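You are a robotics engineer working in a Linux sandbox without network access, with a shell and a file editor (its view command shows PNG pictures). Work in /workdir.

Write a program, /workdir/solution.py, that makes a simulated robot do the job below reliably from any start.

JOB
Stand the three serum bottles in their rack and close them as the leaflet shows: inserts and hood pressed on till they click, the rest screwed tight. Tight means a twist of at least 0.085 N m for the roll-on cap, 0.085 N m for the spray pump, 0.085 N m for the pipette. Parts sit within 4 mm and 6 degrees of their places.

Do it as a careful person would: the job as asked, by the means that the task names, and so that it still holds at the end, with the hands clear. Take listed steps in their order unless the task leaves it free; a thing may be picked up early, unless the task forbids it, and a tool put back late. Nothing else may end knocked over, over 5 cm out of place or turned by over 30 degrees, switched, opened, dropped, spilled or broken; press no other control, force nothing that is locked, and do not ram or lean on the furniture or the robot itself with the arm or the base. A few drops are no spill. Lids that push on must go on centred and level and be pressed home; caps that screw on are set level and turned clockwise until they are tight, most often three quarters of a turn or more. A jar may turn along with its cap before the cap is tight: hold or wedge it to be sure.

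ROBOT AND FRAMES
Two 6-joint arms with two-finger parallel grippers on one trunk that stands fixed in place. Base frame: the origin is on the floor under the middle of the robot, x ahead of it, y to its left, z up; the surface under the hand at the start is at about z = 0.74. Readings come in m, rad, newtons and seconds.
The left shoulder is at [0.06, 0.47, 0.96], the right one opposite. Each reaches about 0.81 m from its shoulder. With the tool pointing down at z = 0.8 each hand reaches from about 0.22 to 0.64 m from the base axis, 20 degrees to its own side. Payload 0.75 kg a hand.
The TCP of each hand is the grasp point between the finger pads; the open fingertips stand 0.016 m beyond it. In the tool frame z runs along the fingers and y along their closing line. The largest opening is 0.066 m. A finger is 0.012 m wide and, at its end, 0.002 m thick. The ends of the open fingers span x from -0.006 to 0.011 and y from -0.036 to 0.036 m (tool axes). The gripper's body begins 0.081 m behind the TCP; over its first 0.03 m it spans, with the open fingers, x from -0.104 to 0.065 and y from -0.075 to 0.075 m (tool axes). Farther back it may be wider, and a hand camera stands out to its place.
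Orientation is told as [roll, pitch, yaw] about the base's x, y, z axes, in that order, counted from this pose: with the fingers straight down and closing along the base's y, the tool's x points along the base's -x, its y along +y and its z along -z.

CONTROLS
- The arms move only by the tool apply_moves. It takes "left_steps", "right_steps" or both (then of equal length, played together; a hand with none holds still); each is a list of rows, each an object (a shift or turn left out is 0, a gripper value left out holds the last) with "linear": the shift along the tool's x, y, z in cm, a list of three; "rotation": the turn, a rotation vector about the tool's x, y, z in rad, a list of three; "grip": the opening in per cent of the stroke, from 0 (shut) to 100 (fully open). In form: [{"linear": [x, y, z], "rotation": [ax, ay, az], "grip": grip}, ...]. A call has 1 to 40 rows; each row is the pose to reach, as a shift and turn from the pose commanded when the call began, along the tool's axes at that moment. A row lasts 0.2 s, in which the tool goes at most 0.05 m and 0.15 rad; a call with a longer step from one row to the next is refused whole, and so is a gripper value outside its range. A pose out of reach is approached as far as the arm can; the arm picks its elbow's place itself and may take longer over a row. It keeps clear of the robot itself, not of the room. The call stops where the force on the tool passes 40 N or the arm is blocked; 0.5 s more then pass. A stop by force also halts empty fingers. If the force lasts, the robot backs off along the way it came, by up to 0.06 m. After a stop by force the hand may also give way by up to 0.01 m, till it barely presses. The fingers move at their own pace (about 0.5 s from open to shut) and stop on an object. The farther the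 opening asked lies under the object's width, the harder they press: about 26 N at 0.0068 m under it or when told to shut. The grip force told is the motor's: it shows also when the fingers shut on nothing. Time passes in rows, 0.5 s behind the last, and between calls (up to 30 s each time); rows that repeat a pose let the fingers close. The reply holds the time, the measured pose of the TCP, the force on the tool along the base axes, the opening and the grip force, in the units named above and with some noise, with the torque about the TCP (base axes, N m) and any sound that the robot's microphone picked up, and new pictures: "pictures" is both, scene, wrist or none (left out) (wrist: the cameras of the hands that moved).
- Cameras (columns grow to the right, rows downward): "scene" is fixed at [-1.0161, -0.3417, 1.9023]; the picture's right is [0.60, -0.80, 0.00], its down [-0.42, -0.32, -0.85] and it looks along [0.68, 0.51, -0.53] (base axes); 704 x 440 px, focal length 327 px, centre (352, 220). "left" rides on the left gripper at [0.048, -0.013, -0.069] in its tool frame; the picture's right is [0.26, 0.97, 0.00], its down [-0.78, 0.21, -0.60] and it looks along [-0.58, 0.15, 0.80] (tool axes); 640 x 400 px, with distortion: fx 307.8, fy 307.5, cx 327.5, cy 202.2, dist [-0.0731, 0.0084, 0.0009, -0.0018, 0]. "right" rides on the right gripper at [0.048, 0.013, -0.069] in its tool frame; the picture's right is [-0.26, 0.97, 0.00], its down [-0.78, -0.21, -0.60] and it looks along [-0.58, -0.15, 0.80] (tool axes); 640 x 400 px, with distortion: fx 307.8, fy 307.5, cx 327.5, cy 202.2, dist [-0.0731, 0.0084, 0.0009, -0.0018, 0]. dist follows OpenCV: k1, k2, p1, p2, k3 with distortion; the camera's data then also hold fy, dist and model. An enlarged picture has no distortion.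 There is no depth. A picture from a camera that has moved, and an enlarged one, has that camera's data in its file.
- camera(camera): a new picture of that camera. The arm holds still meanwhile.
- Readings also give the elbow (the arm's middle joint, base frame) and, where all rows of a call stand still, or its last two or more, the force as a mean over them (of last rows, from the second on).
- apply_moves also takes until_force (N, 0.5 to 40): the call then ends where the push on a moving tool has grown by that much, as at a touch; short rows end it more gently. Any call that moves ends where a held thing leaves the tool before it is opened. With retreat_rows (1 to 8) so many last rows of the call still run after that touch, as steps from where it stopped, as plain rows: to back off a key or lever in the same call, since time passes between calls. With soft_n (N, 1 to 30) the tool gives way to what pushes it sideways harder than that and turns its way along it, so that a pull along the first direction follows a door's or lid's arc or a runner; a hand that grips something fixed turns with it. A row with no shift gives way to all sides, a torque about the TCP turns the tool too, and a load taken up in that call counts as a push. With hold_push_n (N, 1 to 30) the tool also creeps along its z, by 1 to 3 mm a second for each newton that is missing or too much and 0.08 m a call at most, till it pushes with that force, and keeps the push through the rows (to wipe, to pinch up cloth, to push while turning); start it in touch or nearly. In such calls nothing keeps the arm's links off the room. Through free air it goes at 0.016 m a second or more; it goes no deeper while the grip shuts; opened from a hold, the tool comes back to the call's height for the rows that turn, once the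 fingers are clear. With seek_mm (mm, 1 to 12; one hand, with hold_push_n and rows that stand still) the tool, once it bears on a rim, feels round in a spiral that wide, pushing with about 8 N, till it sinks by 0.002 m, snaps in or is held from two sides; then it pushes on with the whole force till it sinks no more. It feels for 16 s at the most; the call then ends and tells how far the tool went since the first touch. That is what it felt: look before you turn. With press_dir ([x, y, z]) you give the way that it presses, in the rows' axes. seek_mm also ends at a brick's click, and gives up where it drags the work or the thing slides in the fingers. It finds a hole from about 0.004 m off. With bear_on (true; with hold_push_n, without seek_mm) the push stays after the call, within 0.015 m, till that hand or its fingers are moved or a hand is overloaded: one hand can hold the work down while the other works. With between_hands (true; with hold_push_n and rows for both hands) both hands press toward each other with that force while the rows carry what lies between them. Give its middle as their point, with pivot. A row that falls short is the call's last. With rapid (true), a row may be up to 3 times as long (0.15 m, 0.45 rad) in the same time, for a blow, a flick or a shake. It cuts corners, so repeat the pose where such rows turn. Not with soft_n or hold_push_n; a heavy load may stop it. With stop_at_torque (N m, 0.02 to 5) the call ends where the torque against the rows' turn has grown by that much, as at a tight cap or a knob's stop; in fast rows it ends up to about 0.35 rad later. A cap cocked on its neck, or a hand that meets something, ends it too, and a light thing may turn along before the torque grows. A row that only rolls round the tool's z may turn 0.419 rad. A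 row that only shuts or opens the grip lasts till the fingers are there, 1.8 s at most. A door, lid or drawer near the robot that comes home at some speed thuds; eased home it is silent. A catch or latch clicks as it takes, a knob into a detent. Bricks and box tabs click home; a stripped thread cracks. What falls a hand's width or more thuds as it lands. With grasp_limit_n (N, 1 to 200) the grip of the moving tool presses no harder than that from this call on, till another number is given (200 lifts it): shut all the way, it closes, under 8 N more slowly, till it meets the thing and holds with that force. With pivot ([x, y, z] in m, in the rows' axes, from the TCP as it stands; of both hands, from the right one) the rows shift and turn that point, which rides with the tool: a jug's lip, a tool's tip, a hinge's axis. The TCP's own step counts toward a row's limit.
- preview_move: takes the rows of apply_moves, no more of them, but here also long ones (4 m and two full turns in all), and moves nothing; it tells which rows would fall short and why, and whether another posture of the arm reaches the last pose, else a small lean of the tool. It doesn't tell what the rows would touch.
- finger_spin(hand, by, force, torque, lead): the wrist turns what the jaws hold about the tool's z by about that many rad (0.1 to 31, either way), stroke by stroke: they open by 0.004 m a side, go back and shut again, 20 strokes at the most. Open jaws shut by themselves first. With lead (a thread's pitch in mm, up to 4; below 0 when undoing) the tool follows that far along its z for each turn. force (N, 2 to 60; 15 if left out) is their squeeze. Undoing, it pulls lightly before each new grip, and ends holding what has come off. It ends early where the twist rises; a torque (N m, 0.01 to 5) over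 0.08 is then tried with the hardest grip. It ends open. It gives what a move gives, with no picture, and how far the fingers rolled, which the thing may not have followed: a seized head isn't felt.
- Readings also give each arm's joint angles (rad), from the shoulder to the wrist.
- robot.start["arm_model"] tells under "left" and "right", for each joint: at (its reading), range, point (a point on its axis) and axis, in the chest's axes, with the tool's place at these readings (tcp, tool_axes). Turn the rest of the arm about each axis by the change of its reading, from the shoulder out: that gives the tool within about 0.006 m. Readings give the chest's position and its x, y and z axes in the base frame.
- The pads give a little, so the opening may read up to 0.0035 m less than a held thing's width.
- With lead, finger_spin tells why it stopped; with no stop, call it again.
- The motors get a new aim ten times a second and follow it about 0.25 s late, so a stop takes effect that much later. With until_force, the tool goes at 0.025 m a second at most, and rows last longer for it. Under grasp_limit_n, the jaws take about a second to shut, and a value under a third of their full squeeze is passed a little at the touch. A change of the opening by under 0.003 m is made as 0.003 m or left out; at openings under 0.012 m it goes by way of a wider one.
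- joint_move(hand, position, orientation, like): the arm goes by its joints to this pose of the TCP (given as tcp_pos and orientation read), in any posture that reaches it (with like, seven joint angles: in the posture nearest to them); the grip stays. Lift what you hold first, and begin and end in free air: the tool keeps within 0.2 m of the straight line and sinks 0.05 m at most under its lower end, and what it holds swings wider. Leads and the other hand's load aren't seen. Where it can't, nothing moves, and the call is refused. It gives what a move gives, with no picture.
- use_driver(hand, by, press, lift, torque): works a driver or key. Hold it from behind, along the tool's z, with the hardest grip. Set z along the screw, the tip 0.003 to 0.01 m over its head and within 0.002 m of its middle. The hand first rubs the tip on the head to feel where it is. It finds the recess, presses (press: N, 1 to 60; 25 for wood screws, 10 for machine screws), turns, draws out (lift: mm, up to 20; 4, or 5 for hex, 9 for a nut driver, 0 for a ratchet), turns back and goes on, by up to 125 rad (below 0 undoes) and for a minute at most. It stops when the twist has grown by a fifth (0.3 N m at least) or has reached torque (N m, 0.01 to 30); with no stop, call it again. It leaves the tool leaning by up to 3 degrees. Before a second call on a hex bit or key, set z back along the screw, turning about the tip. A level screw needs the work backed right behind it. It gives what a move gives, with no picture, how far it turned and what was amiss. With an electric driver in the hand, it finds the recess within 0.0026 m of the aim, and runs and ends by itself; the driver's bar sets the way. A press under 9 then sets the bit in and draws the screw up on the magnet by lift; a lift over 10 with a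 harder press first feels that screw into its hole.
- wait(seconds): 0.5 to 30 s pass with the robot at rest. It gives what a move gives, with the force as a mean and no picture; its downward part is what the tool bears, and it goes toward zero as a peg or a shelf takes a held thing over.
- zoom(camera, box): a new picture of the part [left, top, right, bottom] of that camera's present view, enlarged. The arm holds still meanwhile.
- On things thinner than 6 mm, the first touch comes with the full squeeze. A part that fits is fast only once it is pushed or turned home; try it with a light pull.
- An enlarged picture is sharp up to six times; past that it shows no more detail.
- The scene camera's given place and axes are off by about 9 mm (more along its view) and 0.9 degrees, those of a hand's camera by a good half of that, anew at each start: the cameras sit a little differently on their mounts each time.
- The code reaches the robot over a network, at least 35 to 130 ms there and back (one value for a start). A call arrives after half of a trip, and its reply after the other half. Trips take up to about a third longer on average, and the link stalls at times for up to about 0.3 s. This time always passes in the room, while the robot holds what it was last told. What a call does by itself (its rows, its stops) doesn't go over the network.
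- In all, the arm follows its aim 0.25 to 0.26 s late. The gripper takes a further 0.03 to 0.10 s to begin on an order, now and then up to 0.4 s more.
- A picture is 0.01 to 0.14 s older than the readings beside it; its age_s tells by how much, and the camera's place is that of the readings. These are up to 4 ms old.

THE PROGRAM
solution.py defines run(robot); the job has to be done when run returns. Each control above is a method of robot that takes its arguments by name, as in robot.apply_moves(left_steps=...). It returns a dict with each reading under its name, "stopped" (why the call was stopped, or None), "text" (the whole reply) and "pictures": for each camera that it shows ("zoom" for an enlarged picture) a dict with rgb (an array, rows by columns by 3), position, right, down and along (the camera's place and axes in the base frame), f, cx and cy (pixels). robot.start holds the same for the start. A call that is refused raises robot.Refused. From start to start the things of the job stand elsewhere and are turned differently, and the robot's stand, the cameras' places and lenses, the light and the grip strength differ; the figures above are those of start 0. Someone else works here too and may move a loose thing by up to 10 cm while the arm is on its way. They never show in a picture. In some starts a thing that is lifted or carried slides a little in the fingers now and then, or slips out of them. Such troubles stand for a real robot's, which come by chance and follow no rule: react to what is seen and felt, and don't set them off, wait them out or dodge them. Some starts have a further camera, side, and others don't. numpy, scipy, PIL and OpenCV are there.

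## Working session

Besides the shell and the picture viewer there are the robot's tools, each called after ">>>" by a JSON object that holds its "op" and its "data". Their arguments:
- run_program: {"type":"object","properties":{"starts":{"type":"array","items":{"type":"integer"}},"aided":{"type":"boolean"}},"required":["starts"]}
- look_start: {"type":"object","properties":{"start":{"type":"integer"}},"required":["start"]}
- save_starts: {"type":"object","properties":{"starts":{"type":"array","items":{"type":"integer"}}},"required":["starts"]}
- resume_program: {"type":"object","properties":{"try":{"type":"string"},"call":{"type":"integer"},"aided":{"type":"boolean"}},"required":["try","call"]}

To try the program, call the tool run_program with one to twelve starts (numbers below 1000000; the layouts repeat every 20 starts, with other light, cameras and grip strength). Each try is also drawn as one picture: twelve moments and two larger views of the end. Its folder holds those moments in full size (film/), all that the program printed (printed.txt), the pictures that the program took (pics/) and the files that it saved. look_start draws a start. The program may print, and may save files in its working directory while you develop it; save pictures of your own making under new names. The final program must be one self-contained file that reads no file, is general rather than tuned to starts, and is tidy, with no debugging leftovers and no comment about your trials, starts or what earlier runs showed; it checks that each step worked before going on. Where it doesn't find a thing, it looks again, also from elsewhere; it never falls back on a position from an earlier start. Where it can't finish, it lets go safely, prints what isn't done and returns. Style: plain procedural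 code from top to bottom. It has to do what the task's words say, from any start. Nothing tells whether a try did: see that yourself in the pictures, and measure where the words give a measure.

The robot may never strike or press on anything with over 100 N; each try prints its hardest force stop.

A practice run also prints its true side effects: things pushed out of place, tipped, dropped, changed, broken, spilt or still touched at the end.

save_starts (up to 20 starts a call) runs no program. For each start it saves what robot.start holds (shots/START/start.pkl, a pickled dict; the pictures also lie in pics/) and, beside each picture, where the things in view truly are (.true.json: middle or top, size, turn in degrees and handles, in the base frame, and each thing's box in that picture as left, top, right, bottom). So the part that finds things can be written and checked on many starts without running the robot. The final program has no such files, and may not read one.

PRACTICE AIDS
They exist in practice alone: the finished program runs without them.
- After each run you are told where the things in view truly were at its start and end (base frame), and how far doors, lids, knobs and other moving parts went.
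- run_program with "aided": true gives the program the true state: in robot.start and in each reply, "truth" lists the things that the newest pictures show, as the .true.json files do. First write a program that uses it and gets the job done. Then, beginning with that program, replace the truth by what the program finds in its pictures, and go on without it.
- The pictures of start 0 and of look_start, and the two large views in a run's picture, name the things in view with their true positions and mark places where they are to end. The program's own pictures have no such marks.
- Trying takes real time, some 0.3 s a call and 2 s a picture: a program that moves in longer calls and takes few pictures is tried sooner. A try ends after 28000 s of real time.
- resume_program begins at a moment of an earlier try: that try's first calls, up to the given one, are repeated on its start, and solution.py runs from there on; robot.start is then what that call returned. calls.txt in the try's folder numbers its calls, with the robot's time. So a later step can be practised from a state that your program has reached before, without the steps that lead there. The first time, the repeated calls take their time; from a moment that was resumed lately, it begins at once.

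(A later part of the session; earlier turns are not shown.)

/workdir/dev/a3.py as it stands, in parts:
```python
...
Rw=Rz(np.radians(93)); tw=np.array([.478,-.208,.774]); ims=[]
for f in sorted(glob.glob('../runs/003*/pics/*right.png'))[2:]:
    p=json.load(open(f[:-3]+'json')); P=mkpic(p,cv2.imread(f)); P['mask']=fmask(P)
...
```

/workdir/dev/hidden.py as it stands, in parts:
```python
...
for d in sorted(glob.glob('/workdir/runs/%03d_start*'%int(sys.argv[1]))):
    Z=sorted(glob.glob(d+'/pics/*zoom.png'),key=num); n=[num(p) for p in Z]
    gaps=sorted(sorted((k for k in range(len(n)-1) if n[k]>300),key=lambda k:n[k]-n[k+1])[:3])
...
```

View /tmp/a.png

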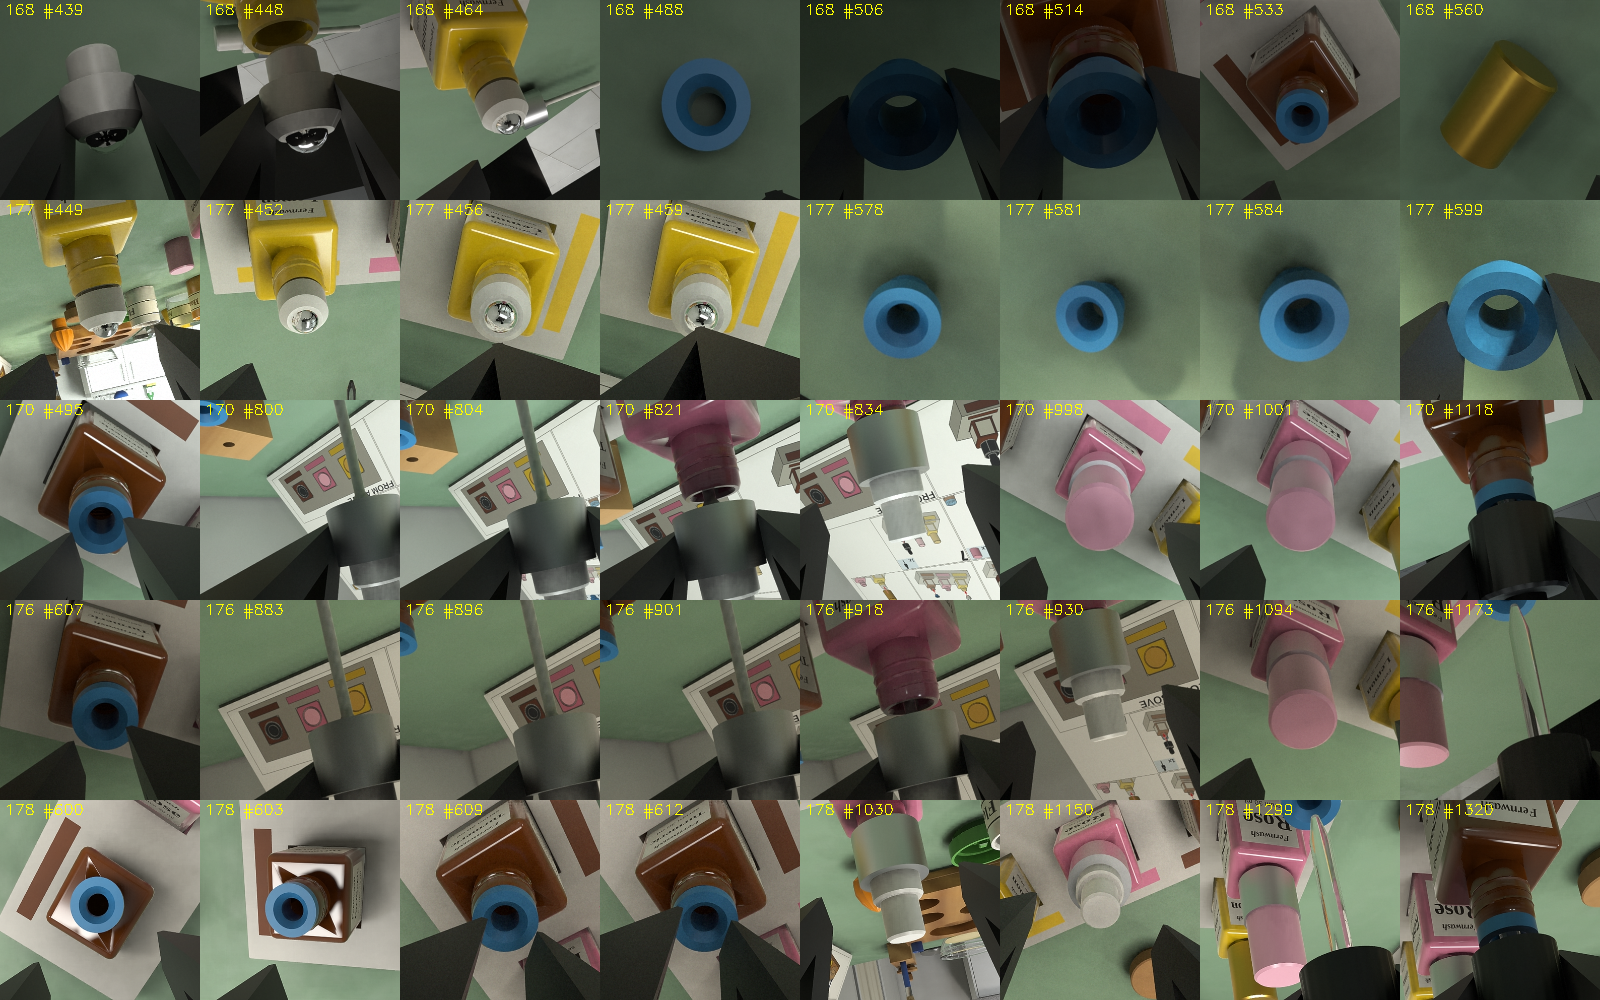

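>>> {"op": "run_program", "data": {"starts": [180,181,182,183,184,185,186,187,192,194,197,198]}}

```text
start 180: the program ran to its end; ended at 2298 s after 1296 calls; force stops 0; side effects: none; picture: runs/047_start180/film.png
truly, at the start (base frame, m): bottle rack middle [0.594, -0.198, 0.757], turned 148.0 degrees; lemon serum bottle middle [0.571, 0.103, 0.776], turned -77.0 degrees; rose serum bottle middle [0.456, -0.215, 0.776], turned 6.0 degrees; turmeric serum bottle middle [0.576, -0.033, 0.776], turned 145.0 degrees; roller ball middle [0.435, -0.26, 0.749], turned 10.0 degrees; roll-on cap middle [0.515, -0.024, 0.753], turned 141.0 degrees; spray pump middle [0.399, -0.103, 0.753], turned 169.0 degrees; pump hood middle [0.403, -0.329, 0.753], turned -41.0 degrees; neck wiper middle [0.399, 0.027, 0.746], turned -159.0 degrees; pipette middle [0.653, -0.415, 0.753], turned 30.0 degrees; stirring spoon middle [0.431, 0.54, 0.761], turned -90.0 degrees; spoon rest middle [0.43, 0.545, 0.747], turned -90.0 degrees; paste bowl middle [0.545, 0.69, 0.764], turned -90.0 degrees; pipette block middle [0.56, -0.34, 0.766], turned -90.0 degrees; round brush middle [0.675, 0.663, 0.81], turned -90.0 degrees; mask board middle [0.575, 0.45, 0.76], turned -90.0 degrees
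truly, at the end (base frame, m): bottle rack middle [0.594, -0.198, 0.757], turned 148.0 degrees; lemon serum bottle middle [0.645, -0.23, 0.788], turned -35.0 degrees; rose serum bottle middle [0.594, -0.198, 0.788], turned 56.0 degrees; turmeric serum bottle middle [0.543, -0.166, 0.788], turned -125.0 degrees; roll-on cap middle [0.645, -0.23, 0.827], turned -90.0 degrees; spray pump middle [0.594, -0.198, 0.807], turned 146.0 degrees; pump hood middle [0.594, -0.198, 0.841], turned -105.0 degrees; neck wiper middle [0.543, -0.166, 0.822], turned 180.0 degrees; pipette middle [0.543, -0.166, 0.811], turned 150.0 degrees; stirring spoon middle [0.431, 0.54, 0.761], turned -90.0 degrees; cut lemon middle [0.425, 0.35, 0.757], turned -90.0 degrees; spoon rest middle [0.43, 0.545, 0.747], turned -90.0 degrees; juice beaker middle [0.45, 0.245, 0.765], turned -90.0 degrees; pipette block middle [0.56, -0.34, 0.766], turned -90.0 degrees; mask board middle [0.575, 0.45, 0.76], turned -90.0 degrees; honey pot middle [0.45, 0.165, 0.766], turned -90.0 degrees
The cap is tight, at about 0.30 N m.
The pump is tight, at about 0.36 N m.
The pipette is tight, at about 0.37 N m.
All three bottles stand closed in the rack.

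start 181: the program ran to its end; ended at 2427 s after 1373 calls; force stops 0; side effects: none; picture: runs/047_start181/film.png
truly, at the start (base frame, m): bottle rack middle [0.52, -0.011, 0.757], turned 73.0 degrees; lemon serum bottle middle [0.588, -0.155, 0.776], turned -24.0 degrees; rose serum bottle middle [0.407, -0.106, 0.776], turned 147.0 degrees; turmeric serum bottle middle [0.587, -0.282, 0.776], turned 100.0 degrees; roller ball middle [0.342, -0.102, 0.749], turned 142.0 degrees; roll-on cap middle [0.282, -0.232, 0.753], turned -54.0 degrees; spray pump middle [0.389, -0.242, 0.753], turned 140.0 degrees; pump hood middle [0.425, -0.038, 0.753], turned 159.0 degrees; neck wiper middle [0.32, -0.166, 0.746], turned 10.0 degrees; pipette middle [0.372, -0.43, 0.753], turned 55.0 degrees; pipette block middle [0.46, -0.34, 0.766], turned -90.0 degrees; serum leaflet middle [0.74, -0.256, 0.873], turned -92.0 degrees; honey pot middle [0.35, 0.165, 0.766], turned -90.0 degrees; flour pot middle [0.44, 0.165, 0.763], turned -90.0 degrees; juice beaker middle [0.35, 0.245, 0.765], turned -90.0 degrees; strainer middle [0.45, 0.245, 0.75], turned -90.0 degrees
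truly, at the end (base frame, m): bottle rack middle [0.519, -0.011, 0.757], turned 73.0 degrees; lemon serum bottle middle [0.502, -0.068, 0.788], turned -19.0 degrees; rose serum bottle middle [0.519, -0.011, 0.788], turned 72.0 degrees; turmeric serum bottle middle [0.536, 0.047, 0.788], turned 70.0 degrees; roll-on cap middle [0.502, -0.068, 0.827], turned -79.0 degrees; spray pump middle [0.519, -0.011, 0.807], turned 177.0 degrees; pump hood middle [0.519, -0.011, 0.841], turned 157.0 degrees; pipette middle [0.536, 0.047, 0.811], turned 157.0 degrees; stirring spoon middle [0.331, 0.54, 0.761], turned -90.0 degrees; cut lemon middle [0.325, 0.35, 0.757], turned -90.0 degrees; pipette block middle [0.46, -0.34, 0.766], turned -90.0 degrees; spoon rest middle [0.33, 0.545, 0.747], turned -90.0 degrees; mask board middle [0.475, 0.45, 0.76], turned -90.0 degrees; juice beaker middle [0.35, 0.245, 0.765], turned -90.0 degrees; strainer middle [0.45, 0.245, 0.75], turned -90.0 degrees; honey pot middle [0.35, 0.165, 0.766], turned -90.0 degrees
The cap is tight, at about 0.24 N m.
The pump is tight, at about 0.34 N m.
The pipette is tight, at about 0.36 N m.
All three bottles stand closed in the rack.

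start 182: the program ran to its end; ended at 2032 s after 1155 calls; force stops 0; side effects: none; picture: runs/047_start182/film.png
truly, at the start (base frame, m): bottle rack middle [0.451, -0.126, 0.757], turned 95.0 degrees; lemon serum bottle middle [0.534, -0.083, 0.776], turned 173.0 degrees; rose serum bottle middle [0.487, 0.017, 0.776], turned 109.0 degrees; turmeric serum bottle middle [0.312, -0.165, 0.776], turned 172.0 degrees; roller ball middle [0.579, -0.028, 0.749], turned 48.0 degrees; roll-on cap middle [0.583, -0.189, 0.753], turned 36.0 degrees; pump hood middle [0.406, -0.412, 0.753], turned -9.0 degrees; pipette middle [0.396, 0.016, 0.753], turned 176.0 degrees; honey pot middle [0.35, 0.165, 0.766], turned -90.0 degrees; pipette block middle [0.46, -0.34, 0.766], turned -90.0 degrees; flour pot middle [0.44, 0.165, 0.763], turned -90.0 degrees; juice beaker middle [0.35, 0.245, 0.765], turned -90.0 degrees; cork stopper middle [0.525, 0.165, 0.75], turned -90.0 degrees; strainer middle [0.45, 0.245, 0.75], turned -90.0 degrees; reamer cone middle [0.55, 0.245, 0.764], turned -90.0 degrees; cut lemon middle [0.325, 0.35, 0.757], turned -90.0 degrees
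truly, at the end (base frame, m): bottle rack middle [0.451, -0.126, 0.757], turned 94.0 degrees; lemon serum bottle middle [0.456, -0.186, 0.788], turned -178.0 degrees; rose serum bottle middle [0.451, -0.126, 0.788], turned 94.0 degrees; turmeric serum bottle middle [0.446, -0.066, 0.788], turned -178.0 degrees; roll-on cap middle [0.456, -0.186, 0.827], turned 103.0 degrees; spray pump middle [0.451, -0.126, 0.807], turned 161.0 degrees; pump hood middle [0.451, -0.126, 0.841], turned -19.0 degrees; neck wiper middle [0.446, -0.066, 0.822], turned 10.0 degrees; pipette middle [0.446, -0.066, 0.811], turned 151.0 degrees; cut lemon middle [0.325, 0.35, 0.757], turned -90.0 degrees; spoon rest middle [0.33, 0.545, 0.747], turned -90.0 degrees; pipette block middle [0.46, -0.34, 0.766], turned -90.0 degrees; mask board middle [0.475, 0.45, 0.76], turned -90.0 degrees; juice beaker middle [0.35, 0.245, 0.765], turned -90.0 degrees; strainer middle [0.45, 0.245, 0.75], turned -90.0 degrees; honey pot middle [0.35, 0.165, 0.766], turned -90.0 degrees
The roller cannot be put in its place as it is held.
The cap is tight, at about 0.31 N m.
The pump is tight, at about 0.34 N m.
The pipette is tight, at about 0.33 N m.
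All three bottles stand closed in the rack.

start 183: the program ran to its end; ended at 2105 s after 1189 calls; force stops 0; side effects: none; picture: runs/047_start183/film.png
truly, at the start (base frame, m): bottle rack middle [0.478, -0.208, 0.757], turned 93.0 degrees; lemon serum bottle middle [0.358, -0.113, 0.776], turned -57.0 degrees; rose serum bottle middle [0.343, -0.046, 0.776], turned 147.0 degrees; turmeric serum bottle middle [0.489, 0.075, 0.776], turned -34.0 degrees; roll-on cap middle [0.574, -0.216, 0.753], turned 67.0 degrees; spray pump middle [0.378, -0.24, 0.753], turned -82.0 degrees; pump hood middle [0.416, -0.043, 0.753], turned 93.0 degrees; neck wiper middle [0.398, 0.108, 0.746], turned 178.0 degrees; pipette middle [0.494, -0.012, 0.753], turned -115.0 degrees; pipette block middle [0.46, -0.34, 0.766], turned -90.0 degrees; honey pot middle [0.35, 0.165, 0.766], turned -90.0 degrees; flour pot middle [0.44, 0.165, 0.763], turned -90.0 degrees; juice beaker middle [0.35, 0.245, 0.765], turned -90.0 degrees; cork stopper middle [0.525, 0.165, 0.75], turned -90.0 degrees; strainer middle [0.45, 0.245, 0.75], turned -90.0 degrees; reamer cone middle [0.55, 0.245, 0.764], turned -90.0 degrees
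truly, at the end (base frame, m): bottle rack middle [0.478, -0.208, 0.757], turned 93.0 degrees; lemon serum bottle middle [0.481, -0.268, 0.788], turned 0.0 degrees; rose serum bottle middle [0.478, -0.208, 0.788], turned 90.0 degrees; turmeric serum bottle middle [0.475, -0.148, 0.788], turned 0.0 degrees; roll-on cap middle [0.481, -0.268, 0.827], turned 74.0 degrees; spray pump middle [0.478, -0.208, 0.807], turned 166.0 degrees; pump hood middle [0.478, -0.208, 0.841], turned 81.0 degrees; neck wiper middle [0.475, -0.148, 0.822], turned 148.0 degrees; pipette middle [0.475, -0.148, 0.811], turned 127.0 degrees; stirring spoon middle [0.331, 0.54, 0.761], turned -90.0 degrees; cut lemon middle [0.325, 0.35, 0.757], turned -90.0 degrees; pipette block middle [0.46, -0.34, 0.766], turned -90.0 degrees; spoon rest middle [0.33, 0.545, 0.747], turned -90.0 degrees; mask board middle [0.475, 0.45, 0.76], turned -90.0 degrees; juice beaker middle [0.35, 0.245, 0.765], turned -90.0 degrees; strainer middle [0.45, 0.245, 0.75], turned -90.0 degrees
The cap is tight, at about 0.25 N m.
The pump is tight, at about 0.34 N m.
The pipette is tight, at about 0.33 N m.
All three bottles stand closed in the rack.

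start 184: the program ran to its end; ended at 2223 s after 1237 calls; force stops 0; side effects: none; picture: runs/047_start184/film.png
truly, at the start (base frame, m): bottle rack middle [0.438, -0.201, 0.757], turned 103.0 degrees; lemon serum bottle middle [0.401, 0.107, 0.776], turned -173.0 degrees; rose serum bottle middle [0.582, -0.175, 0.776], turned -65.0 degrees; turmeric serum bottle middle [0.321, -0.072, 0.776], turned -49.0 degrees; roller ball middle [0.276, -0.02, 0.749], turned 99.0 degrees; roll-on cap middle [0.487, -0.062, 0.753], turned 114.0 degrees; spray pump middle [0.571, -0.268, 0.753], turned -55.0 degrees; pump hood middle [0.577, 0.002, 0.753], turned -47.0 degrees; neck wiper middle [0.312, -0.182, 0.746], turned 7.0 degrees; pipette middle [0.522, -0.445, 0.753], turned 87.0 degrees; pipette block middle [0.46, -0.34, 0.766], turned -90.0 degrees; honey pot middle [0.35, 0.165, 0.766], turned -90.0 degrees; flour pot middle [0.44, 0.165, 0.763], turned -90.0 degrees; juice beaker middle [0.35, 0.245, 0.765], turned -90.0 degrees; cork stopper middle [0.525, 0.165, 0.75], turned -90.0 degrees; strainer middle [0.45, 0.245, 0.75], turned -90.0 degrees
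truly, at the end (base frame, m): bottle rack middle [0.438, -0.201, 0.757], turned 103.0 degrees; lemon serum bottle middle [0.451, -0.259, 0.788], turned -80.0 degrees; rose serum bottle middle [0.438, -0.201, 0.788], turned -79.0 degrees; turmeric serum bottle middle [0.424, -0.142, 0.788], turned 10.0 degrees; roll-on cap middle [0.451, -0.259, 0.827], turned -32.0 degrees; spray pump middle [0.438, -0.201, 0.807], turned 167.0 degrees; pump hood middle [0.438, -0.201, 0.841], turned -114.0 degrees; pipette middle [0.424, -0.142, 0.811], turned 89.0 degrees; stirring spoon middle [0.331, 0.54, 0.761], turned -90.0 degrees; pipette block middle [0.46, -0.34, 0.766], turned -90.0 degrees; spoon rest middle [0.33, 0.545, 0.747], turned -90.0 degrees; mask board middle [0.475, 0.45, 0.76], turned -90.0 degrees; juice beaker middle [0.35, 0.245, 0.765], turned -90.0 degrees; strainer middle [0.45, 0.245, 0.75], turned -90.0 degrees; honey pot middle [0.35, 0.165, 0.766], turned -90.0 degrees; paste bowl middle [0.445, 0.69, 0.764], turned -90.0 degrees
The rose has slid too far in the fingers.
The cap is tight, at about 0.33 N m.
The pump is tight, at about 0.33 N m.
The pipette is tight, at about 0.38 N m.
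All three bottles stand closed in the rack.

start 185: the program ran to its end; ended at 2291 s after 1296 calls; force stops 0; side effects: none; picture: runs/047_start185/film.png
truly, at the start (base frame, m): bottle rack middle [0.483, -0.101, 0.757], turned -104.0 degrees; lemon serum bottle middle [0.308, -0.215, 0.776], turned -90.0 degrees; rose serum bottle middle [0.583, 0.021, 0.776], turned -120.0 degrees; turmeric serum bottle middle [0.473, -0.263, 0.776], turned 2.0 degrees; roller ball middle [0.368, -0.004, 0.749], turned 139.0 degrees; roll-on cap middle [0.394, -0.422, 0.753], turned 158.0 degrees; spray pump middle [0.341, -0.118, 0.753], turned -133.0 degrees; pump hood middle [0.327, 0.059, 0.753], turned -77.0 degrees; neck wiper middle [0.383, -0.211, 0.746], turned -8.0 degrees; pipette middle [0.37, -0.273, 0.753], turned -13.0 degrees; honey pot middle [0.35, 0.165, 0.766], turned -90.0 degrees; flour pot middle [0.44, 0.165, 0.763], turned -90.0 degrees; juice beaker middle [0.35, 0.245, 0.765], turned -90.0 degrees; pipette block middle [0.46, -0.34, 0.766], turned -90.0 degrees; strainer middle [0.45, 0.245, 0.75], turned -90.0 degrees; cork stopper middle [0.525, 0.165, 0.75], turned -90.0 degrees
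truly, at the end (base frame, m): bottle rack middle [0.482, -0.101, 0.757], turned -106.0 degrees; lemon serum bottle middle [0.498, -0.043, 0.788], turned -108.0 degrees; rose serum bottle middle [0.482, -0.101, 0.788], turned 163.0 degrees; turmeric serum bottle middle [0.466, -0.159, 0.788], turned 72.0 degrees; roll-on cap middle [0.498, -0.043, 0.827], turned -68.0 degrees; spray pump middle [0.482, -0.101, 0.807], turned -101.0 degrees; pump hood middle [0.482, -0.101, 0.841], turned -90.0 degrees; pipette middle [0.466, -0.159, 0.811], turned -39.0 degrees; stirring spoon middle [0.331, 0.54, 0.761], turned -90.0 degrees; cut lemon middle [0.325, 0.35, 0.757], turned -90.0 degrees; pipette block middle [0.46, -0.34, 0.766], turned -90.0 degrees; spoon rest middle [0.33, 0.545, 0.747], turned -90.0 degrees; mask board middle [0.475, 0.45, 0.76], turned -90.0 degrees; juice beaker middle [0.35, 0.245, 0.765], turned -90.0 degrees; strainer middle [0.45, 0.245, 0.75], turned -90.0 degrees; honey pot middle [0.35, 0.165, 0.766], turned -90.0 degrees
The lemon cannot be put in its place as it is held.
The cap is tight, at about 0.28 N m.
The pump is tight, at about 0.33 N m.
The pipette is tight, at about 0.35 N m.
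All three bottles stand closed in the rack.

start 186: the program ran to its end; ended at 2443 s after 1357 calls; force stops 0; side effects: none; picture: runs/047_start186/film.png
truly, at the start (base frame, m): bottle rack middle [0.467, -0.068, 0.757], turned 93.0 degrees; lemon serum bottle middle [0.555, 0.049, 0.776], turned -28.0 degrees; rose serum bottle middle [0.335, -0.076, 0.776], turned -62.0 degrees; turmeric serum bottle middle [0.385, 0.072, 0.776], turned 176.0 degrees; roller ball middle [0.391, -0.104, 0.749], turned 109.0 degrees; roll-on cap middle [0.463, -0.238, 0.753], turned -102.0 degrees; spray pump middle [0.326, -0.197, 0.753], turned -19.0 degrees; pump hood middle [0.345, -0.298, 0.753], turned -67.0 degrees; neck wiper middle [0.413, -0.231, 0.746], turned -72.0 degrees; pipette middle [0.434, -0.474, 0.753], turned -74.0 degrees; honey pot middle [0.35, 0.165, 0.766], turned -90.0 degrees; flour pot middle [0.44, 0.165, 0.763], turned -90.0 degrees; pipette block middle [0.46, -0.34, 0.766], turned -90.0 degrees; juice beaker middle [0.35, 0.245, 0.765], turned -90.0 degrees; cork stopper middle [0.525, 0.165, 0.75], turned -90.0 degrees; strainer middle [0.45, 0.245, 0.75], turned -90.0 degrees
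truly, at the end (base frame, m): bottle rack middle [0.467, -0.068, 0.757], turned 93.0 degrees; lemon serum bottle middle [0.47, -0.128, 0.788], turned 1.0 degrees; rose serum bottle middle [0.467, -0.068, 0.788], turned 2.0 degrees; turmeric serum bottle middle [0.463, -0.008, 0.788], turned -89.0 degrees; roller ball middle [0.47, -0.128, 0.828], turned 101.0 degrees; roll-on cap middle [0.47, -0.128, 0.827], turned 137.0 degrees; spray pump middle [0.467, -0.068, 0.807], turned 167.0 degrees; pump hood middle [0.467, -0.068, 0.841], turned -56.0 degrees; neck wiper middle [0.463, -0.008, 0.822], turned -55.0 degrees; pipette middle [0.463, -0.008, 0.811], turned 140.0 degrees; pipette block middle [0.46, -0.34, 0.766], turned -90.0 degrees; mask board middle [0.475, 0.45, 0.76], turned -90.0 degrees; juice beaker middle [0.35, 0.245, 0.765], turned -90.0 degrees; strainer middle [0.45, 0.245, 0.75], turned -90.0 degrees; reamer cone middle [0.55, 0.245, 0.764], turned -90.0 degrees; paste bowl middle [0.445, 0.69, 0.764], turned -90.0 degrees
The turmeric has slipped out of the fingers.
The cap is tight, at about 0.30 N m.
The pump is tight, at about 0.33 N m.
The pipette is tight, at about 0.30 N m.
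All three bottles stand closed in the rack.

start 187: the program ran to its end; ended at 2326 s after 1389 calls; force stops 0; side effects: none; picture: runs/047_start187/film.png
truly, at the start (base frame, m): bottle rack middle [0.57, -0.235, 0.757], turned -87.0 degrees; lemon serum bottle middle [0.44, -0.201, 0.776], turned -62.0 degrees; rose serum bottle middle [0.531, 0.057, 0.776], turned 154.0 degrees; turmeric serum bottle middle [0.592, -0.005, 0.776], turned -41.0 degrees; roller ball middle [0.496, -0.264, 0.749], turned 144.0 degrees; roll-on cap middle [0.417, -0.457, 0.753], turned 102.0 degrees; spray pump middle [0.428, -0.103, 0.753], turned -65.0 degrees; pump hood middle [0.671, -0.231, 0.753], turned 151.0 degrees; neck wiper middle [0.501, -0.136, 0.746], turned 101.0 degrees; pipette middle [0.675, -0.305, 0.753], turned 28.0 degrees; honey pot middle [0.45, 0.115, 0.766], turned -90.0 degrees; juice beaker middle [0.45, 0.195, 0.765], turned -90.0 degrees; flour pot middle [0.54, 0.115, 0.763], turned -90.0 degrees; strainer middle [0.55, 0.195, 0.75], turned -90.0 degrees; cut lemon middle [0.425, 0.3, 0.757], turned -90.0 degrees; pipette block middle [0.56, -0.39, 0.766], turned -90.0 degrees
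truly, at the end (base frame, m): bottle rack middle [0.569, -0.235, 0.757], turned -88.0 degrees; lemon serum bottle middle [0.566, -0.175, 0.788], turned 0.0 degrees; rose serum bottle middle [0.569, -0.235, 0.788], turned -88.0 degrees; turmeric serum bottle middle [0.571, -0.295, 0.788], turned -90.0 degrees; roll-on cap middle [0.566, -0.175, 0.827], turned -91.0 degrees; spray pump middle [0.569, -0.235, 0.807], turned -176.0 degrees; pump hood middle [0.569, -0.235, 0.841], turned 163.0 degrees; neck wiper middle [0.571, -0.295, 0.822], turned 129.0 degrees; pipette middle [0.571, -0.295, 0.811], turned -84.0 degrees; stirring spoon middle [0.431, 0.49, 0.761], turned -90.0 degrees; spoon rest middle [0.43, 0.495, 0.747], turned -90.0 degrees; pipette block middle [0.56, -0.39, 0.766], turned -90.0 degrees; mask board middle [0.575, 0.4, 0.76], turned -90.0 degrees; juice beaker middle [0.45, 0.195, 0.765], turned -90.0 degrees; paste bowl middle [0.545, 0.64, 0.764], turned -90.0 degrees
The cap is tight, at about 0.21 N m.
The pump is tight, at about 0.32 N m.
The pipette is tight, at about 0.33 N m.
All three bottles stand closed in the rack.

start 192: the program ran to its end; ended at 2237 s after 1262 calls; force stops 0; side effects: none; picture: runs/047_start192/film.png
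truly, at the start (base frame, m): bottle rack middle [0.566, -0.173, 0.757], turned 82.0 degrees; lemon serum bottle middle [0.422, 0.101, 0.776], turned 71.0 degrees; rose serum bottle middle [0.464, -0.031, 0.776], turned 75.0 degrees; turmeric serum bottle middle [0.324, -0.013, 0.776], turned -37.0 degrees; roll-on cap middle [0.545, 0.001, 0.753], turned -139.0 degrees; spray pump middle [0.407, -0.13, 0.753], turned 27.0 degrees; pump hood middle [0.474, 0.056, 0.753], turned 152.0 degrees; neck wiper middle [0.343, -0.244, 0.746], turned 61.0 degrees; pipette middle [0.403, -0.04, 0.753], turned -65.0 degrees; honey pot middle [0.35, 0.165, 0.766], turned -90.0 degrees; flour pot middle [0.44, 0.165, 0.763], turned -90.0 degrees; pipette block middle [0.46, -0.34, 0.766], turned -90.0 degrees; juice beaker middle [0.35, 0.245, 0.765], turned -90.0 degrees; cork stopper middle [0.525, 0.165, 0.75], turned -90.0 degrees; strainer middle [0.45, 0.245, 0.75], turned -90.0 degrees; reamer cone middle [0.55, 0.245, 0.764], turned -90.0 degrees
truly, at the end (base frame, m): bottle rack middle [0.565, -0.173, 0.757], turned 82.0 degrees; lemon serum bottle middle [0.557, -0.232, 0.788], turned 79.0 degrees; rose serum bottle middle [0.565, -0.173, 0.788], turned -9.0 degrees; turmeric serum bottle middle [0.573, -0.113, 0.788], turned -101.0 degrees; roll-on cap middle [0.557, -0.232, 0.827], turned -85.0 degrees; spray pump middle [0.565, -0.173, 0.807], turned 148.0 degrees; pump hood middle [0.565, -0.173, 0.841], turned 134.0 degrees; pipette middle [0.573, -0.113, 0.811], turned 154.0 degrees; stirring spoon middle [0.331, 0.54, 0.761], turned -90.0 degrees; cut lemon middle [0.325, 0.35, 0.757], turned -90.0 degrees; spoon rest middle [0.33, 0.545, 0.747], turned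 -90.0 degrees; pipette block middle [0.46, -0.34, 0.766], turned -90.0 degrees; mask board middle [0.475, 0.45, 0.76], turned -90.0 degrees; juice beaker middle [0.35, 0.245, 0.765], turned -90.0 degrees; strainer middle [0.45, 0.245, 0.75], turned -90.0 degrees; honey pot middle [0.35, 0.165, 0.766], turned -90.0 degrees
The roller is no longer where it was.
The cap is tight, at about 0.33 N m.
The pump is tight, at about 0.35 N m.
The pipette is tight, at about 0.37 N m.
All three bottles stand closed in the rack.

start 194: the program ran to its end; ended at 2924 s after 1631 calls; force stops 0; side effects: none; picture: runs/047_start194/film.png
truly, at the start (base frame, m): bottle rack middle [0.623, -0.153, 0.757], turned 116.0 degrees; lemon serum bottle middle [0.647, -0.017, 0.776], turned -96.0 degrees; rose serum bottle middle [0.46, 0.086, 0.776], turned -35.0 degrees; turmeric serum bottle middle [0.616, 0.082, 0.776], turned -51.0 degrees; roller ball middle [0.415, 0.029, 0.749], turned -115.0 degrees; roll-on cap middle [0.486, 0.029, 0.753], turned 163.0 degrees; spray pump middle [0.461, -0.252, 0.753], turned 153.0 degrees; pump hood middle [0.647, -0.392, 0.753], turned 20.0 degrees; neck wiper middle [0.474, -0.106, 0.746], turned 4.0 degrees; pipette middle [0.405, -0.035, 0.753], turned 2.0 degrees; pipette block middle [0.56, -0.34, 0.766], turned -90.0 degrees; honey pot middle [0.45, 0.165, 0.766], turned -90.0 degrees; juice beaker middle [0.45, 0.245, 0.765], turned -90.0 degrees; flour pot middle [0.54, 0.165, 0.763], turned -90.0 degrees; strainer middle [0.55, 0.245, 0.75], turned -90.0 degrees; cut lemon middle [0.425, 0.35, 0.757], turned -90.0 degrees
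truly, at the end (base frame, m): bottle rack middle [0.619, -0.155, 0.757], turned 117.0 degrees; lemon serum bottle middle [0.647, -0.208, 0.788], turned -65.0 degrees; rose serum bottle middle [0.619, -0.155, 0.788], turned -64.0 degrees; turmeric serum bottle middle [0.592, -0.101, 0.788], turned -66.0 degrees; roll-on cap middle [0.647, -0.208, 0.827], turned -168.0 degrees; spray pump middle [0.619, -0.155, 0.807], turned -170.0 degrees; pump hood middle [0.619, -0.155, 0.841], turned -12.0 degrees; neck wiper middle [0.592, -0.101, 0.822], turned -1.0 degrees; pipette middle [0.592, -0.101, 0.811], turned 148.0 degrees; stirring spoon middle [0.431, 0.54, 0.761], turned -90.0 degrees; cut lemon middle [0.425, 0.35, 0.757], turned -90.0 degrees; spoon rest middle [0.43, 0.545, 0.747], turned -90.0 degrees; juice beaker middle [0.45, 0.245, 0.765], turned -90.0 degrees; pipette block middle [0.56, -0.34, 0.766], turned -90.0 degrees; mask board middle [0.575, 0.45, 0.76], turned -90.0 degrees
The cap is tight, at about 0.31 N m.
The pump is tight, at about 0.38 N m.
The pipette is tight, at about 0.38 N m.
All three bottles stand closed in the rack.

start 197: the program ran to its end; ended at 2274 s after 1280 calls; force stops 0; side effects: none; picture: runs/047_start197/film.png
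truly, at the start (base frame, m): bottle rack middle [0.499, -0.195, 0.757], turned -180.0 degrees; lemon serum bottle middle [0.536, -0.1, 0.776], turned 70.0 degrees; rose serum bottle middle [0.434, -0.078, 0.776], turned 113.0 degrees; turmeric serum bottle middle [0.315, -0.173, 0.776], turned -17.0 degrees; roller ball middle [0.313, -0.098, 0.749], turned -145.0 degrees; roll-on cap middle [0.427, -0.449, 0.753], turned 115.0 degrees; spray pump middle [0.34, -0.239, 0.753], turned 169.0 degrees; pump hood middle [0.439, 0.013, 0.753], turned -54.0 degrees; neck wiper middle [0.291, 0.05, 0.746], turned -169.0 degrees; pipette middle [0.516, -0.015, 0.753], turned 93.0 degrees; honey pot middle [0.35, 0.165, 0.766], turned -90.0 degrees; flour pot middle [0.44, 0.165, 0.763], turned -90.0 degrees; juice beaker middle [0.35, 0.245, 0.765], turned -90.0 degrees; cork stopper middle [0.525, 0.165, 0.75], turned -90.0 degrees; strainer middle [0.45, 0.245, 0.75], turned -90.0 degrees; pipette block middle [0.46, -0.34, 0.766], turned -90.0 degrees
truly, at the end (base frame, m): bottle rack middle [0.499, -0.195, 0.757], turned 180.0 degrees; rose serum bottle middle [0.499, -0.195, 0.788], turned 88.0 degrees; turmeric serum bottle middle [0.439, -0.195, 0.788], turned -93.0 degrees; pump hood middle [0.499, -0.195, 0.841], turned -62.0 degrees; pipette middle [0.439, -0.195, 0.811], turned 110.0 degrees; cut lemon middle [0.325, 0.351, 0.757], turned -90.0 degrees; pipette block middle [0.46, -0.34, 0.766], turned -90.0 degrees; spoon rest middle [0.33, 0.545, 0.747], turned -90.0 degrees; mask board middle [0.475, 0.45, 0.76], turned -90.0 degrees; honey pot middle [0.35, 0.165, 0.766], turned -90.0 degrees; reamer cone middle [0.55, 0.245, 0.764], turned -90.0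 degrees; flour pot middle [0.44, 0.165, 0.763], turned -90.0 degrees; paste bowl middle [0.445, 0.69, 0.764], turned -90.0 degrees
The cap is tight, at about 0.29 N m.
The pump is tight, at about 0.34 N m.
The pipette is tight, at about 0.33 N m.
All three bottles stand closed in the rack.

start 198: the program ran to its end; ended at 2641 s after 1363 calls; force stops 0; side effects: none; picture: runs/047_start198/film.png
truly, at the start (base frame, m): bottle rack middle [0.468, 0.055, 0.757], turned 178.0 degrees; lemon serum bottle middle [0.308, -0.312, 0.776], turned -6.0 degrees; rose serum bottle middle [0.382, -0.136, 0.776], turned 46.0 degrees; turmeric serum bottle middle [0.36, -0.031, 0.776], turned 40.0 degrees; roller ball middle [0.25, 0.016, 0.749], turned -49.0 degrees; roll-on cap middle [0.466, -0.166, 0.753], turned 160.0 degrees; spray pump middle [0.302, -0.202, 0.753], turned 137.0 degrees; pump hood middle [0.452, -0.103, 0.753], turned -47.0 degrees; neck wiper middle [0.395, -0.263, 0.746], turned -124.0 degrees; pipette middle [0.516, -0.244, 0.753], turned 29.0 degrees; pipette block middle [0.41, -0.34, 0.766], turned -90.0 degrees; honey pot middle [0.3, 0.165, 0.766], turned -90.0 degrees; flour pot middle [0.39, 0.165, 0.763], turned -90.0 degrees; juice beaker middle [0.3, 0.245, 0.765], turned -90.0 degrees; strainer middle [0.4, 0.245, 0.75], turned -90.0 degrees; cork stopper middle [0.475, 0.165, 0.75], turned -90.0 degrees
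truly, at the end (base frame, m): bottle rack middle [0.468, 0.055, 0.757], turned 178.0 degrees; lemon serum bottle middle [0.528, 0.053, 0.788], turned 86.0 degrees; rose serum bottle middle [0.468, 0.055, 0.788], turned 87.0 degrees; turmeric serum bottle middle [0.408, 0.057, 0.788], turned 85.0 degrees; roll-on cap middle [0.528, 0.053, 0.827], turned -151.0 degrees; spray pump middle [0.468, 0.055, 0.807], turned -100.0 degrees; pump hood middle [0.468, 0.055, 0.841], turned 17.0 degrees; pipette middle [0.408, 0.057, 0.811], turned -129.0 degrees; pipette block middle [0.41, -0.34, 0.766], turned -90.0 degrees; cut lemon middle [0.275, 0.35, 0.757], turned -90.0 degrees; mask board middle [0.425, 0.45, 0.76], turned -90.0 degrees; juice beaker middle [0.3, 0.245, 0.765], turned -90.0 degrees; strainer middle [0.4, 0.245, 0.75], turned -90.0 degrees; reamer cone middle [0.5, 0.245, 0.764], turned -90.0 degrees; honey pot middle [0.3, 0.165, 0.766], turned -90.0 degrees; paste bowl middle [0.395, 0.69, 0.764], turned -90.0 degrees
The cap is tight, at about 0.29 N m.
The pump is tight, at about 0.34 N m.
The pipette is tight, at about 0.34 N m.
All three bottles stand closed in the rack.
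```

```bash
cd /workdir; cmp solution.py clean_v046.py && echo same; python3 - <<'E'
import glob,cv2,os,numpy as np
num=lambda p:int(os.path.basename(p).split('_')[0])
R,W=[],[]
def tile(p,d,size=270):
    im=cv2.imread(p); h,w=im.shape[:2]; im=cv2.resize(im[:,(w-h)//2:(w+h)//2],(size,size))
    cv2.putText(im,'%s #%d'%(d[-3:],num(p)),(4,14),0,0.5,(0,255,255),1); return im
for d in sorted(glob.glob('runs/047_start*')):
    Z=sorted(glob.glob(d+'/pics/*zoom.png'),key=num); n=[num(p) for p in Z]; blue=[];brown=[];yel=[]
    for p in Z:
        im=cv2.imread(p).astype(float)[::4,::4]; b,g,r=im[...,0],im[...,1],im[...,2]
        blue.append(np.mean((b>1.5*r+10)&(b>g+8))); brown.append(np.mean((r>1.45*g)&(g>1.15*b))); yel.append(np.mean((r>g)&(r<1.35*g)&(g>2*b)))
    first=next(k for k in range(len(Z)) if blue[k]>0.02 and n[k]>300)
    R.append(tile(Z[max(k for k in range(first) if yel[k]>0.06)],d))
    W.append(tile(Z[max(k for k in range(len(Z)) if blue[k]>0.018 and brown[k]>0.03)],d))
d='runs/047_start197'; P=sorted(glob.glob(d+'/pics/*right.png'),key=num)[-8:-2]
T=R+W+[cv2.copyMakeBorder(cv2.resize(cv2.imread(p),(270,169)),50,51,0,0,0) for p in P]
cv2.imwrite('/tmp/a.png',np.vstack([np.hstack(T[i:i+6]) for i in range(0,len(T),6)]))
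E
```

```text
same
```

View /tmp/a.png

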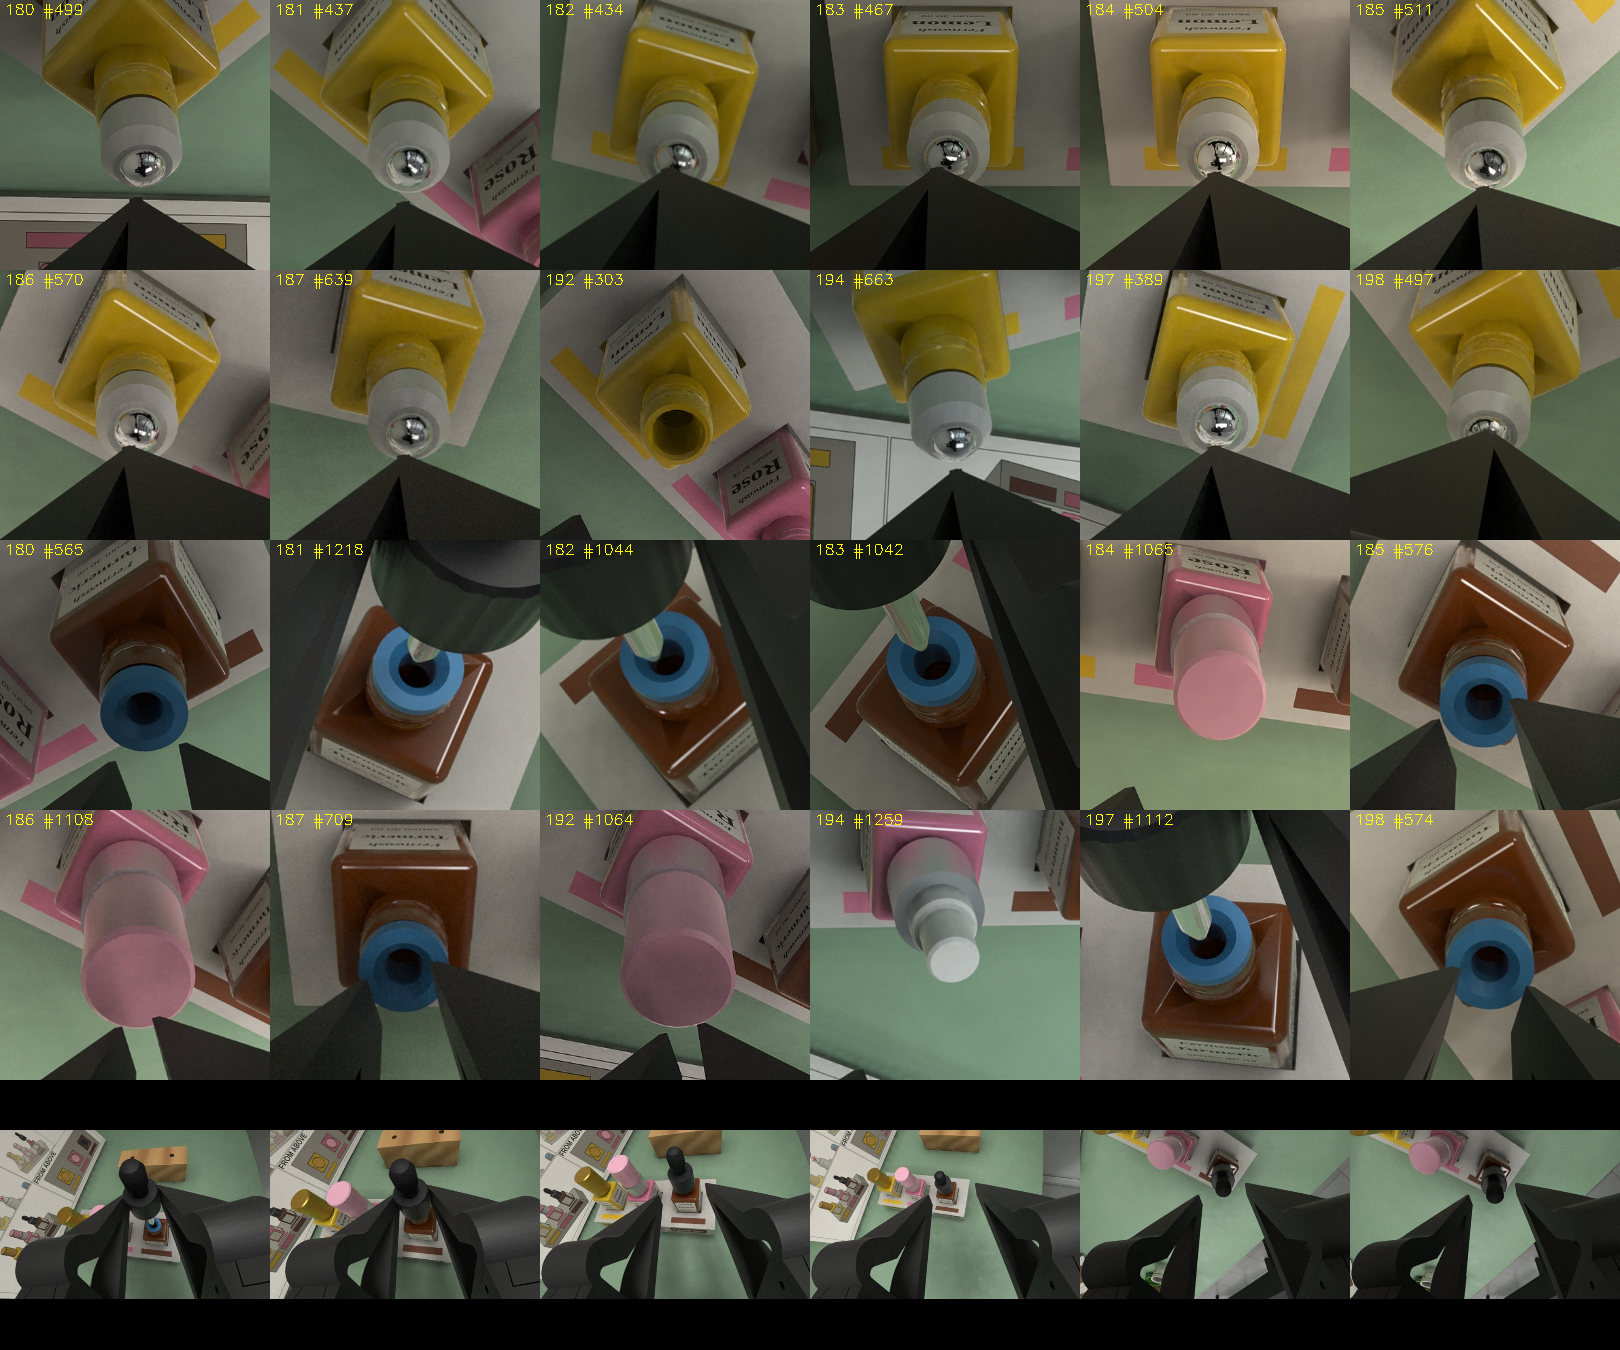

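```bash
cd /workdir; python3 - <<'E'
import glob,cv2,os,numpy as np
num=lambda p:int(os.path.basename(p).split('_')[0])
rows=[]
for st,a,b in ((184,520,640),(192,440,545),(192,545,660)):
    Z=[p for p in sorted(glob.glob('runs/047_start%d/pics/*zoom.png'%st),key=num) if a<=num(p)<b]
    T=[]
    for k in np.linspace(0,len(Z)-1,10).astype(int):
        im=cv2.imread(Z[k]); h,w=im.shape[:2]; im=cv2.resize(im[:,(w-h)//2:(w+h)//2],(165,165))
        cv2.putText(im,'%d #%d'%(st,num(Z[k])),(4,14),0,0.5,(0,255,255),1); T.append(im)
    rows.append(np.hstack(T))
cv2.imwrite('/tmp/a.png',np.vstack(rows))
E
cat runs/04[67]_start*/printed.txt | grep -v "All three" | sed 's/, at about.*//' | sort | uniq -c; cat runs/04[67]_start*/printed.txt | grep -o "0\.[0-9]* N m" | sort | sed -n '1p;$p'
```

```text
      1 The cap has slipped out of the fingers.
      1 The cap is no longer where it was.
     24 The cap is tight
      1 The lemon cannot be put in its place as it is held.
     24 The pipette is tight
     24 The pump is tight
      1 The roller cannot be put in its place as it is held.
      1 The roller is no longer where it was.
      1 The rose has slid too far in the fingers.
      1 The rose has slipped out of the fingers.
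      2 The turmeric has slipped out of the fingers.
      2 The wiper is no longer where it was.
0.21 N m
0.39 N m
```

View /tmp/a.png

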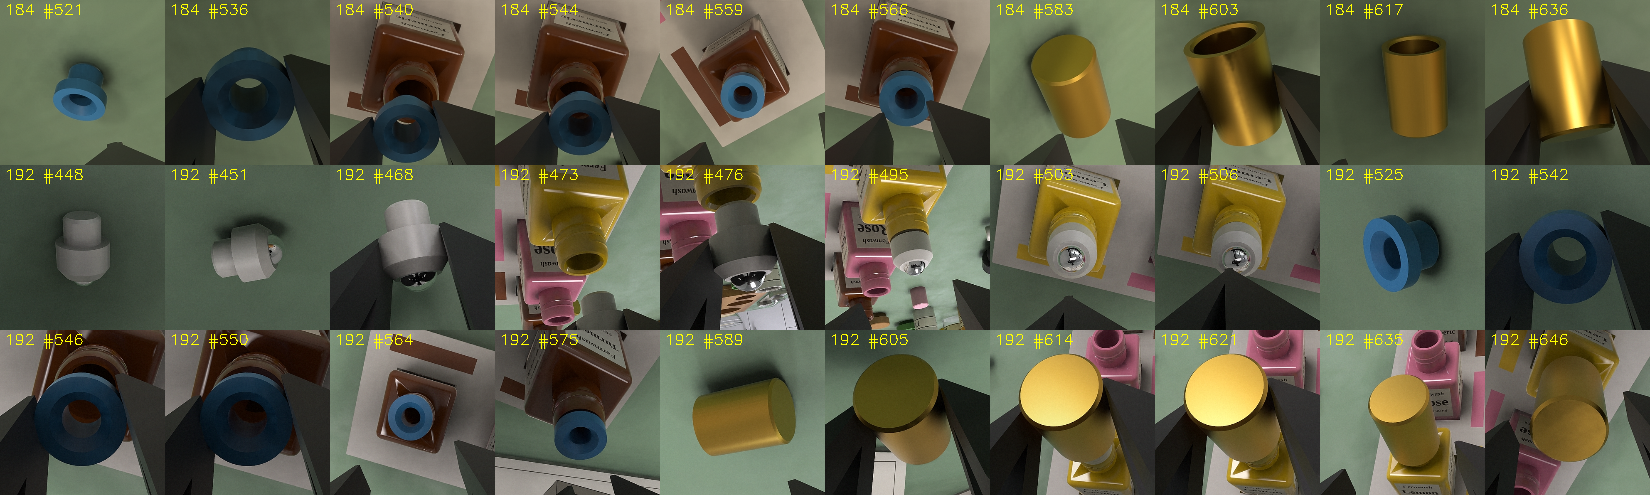

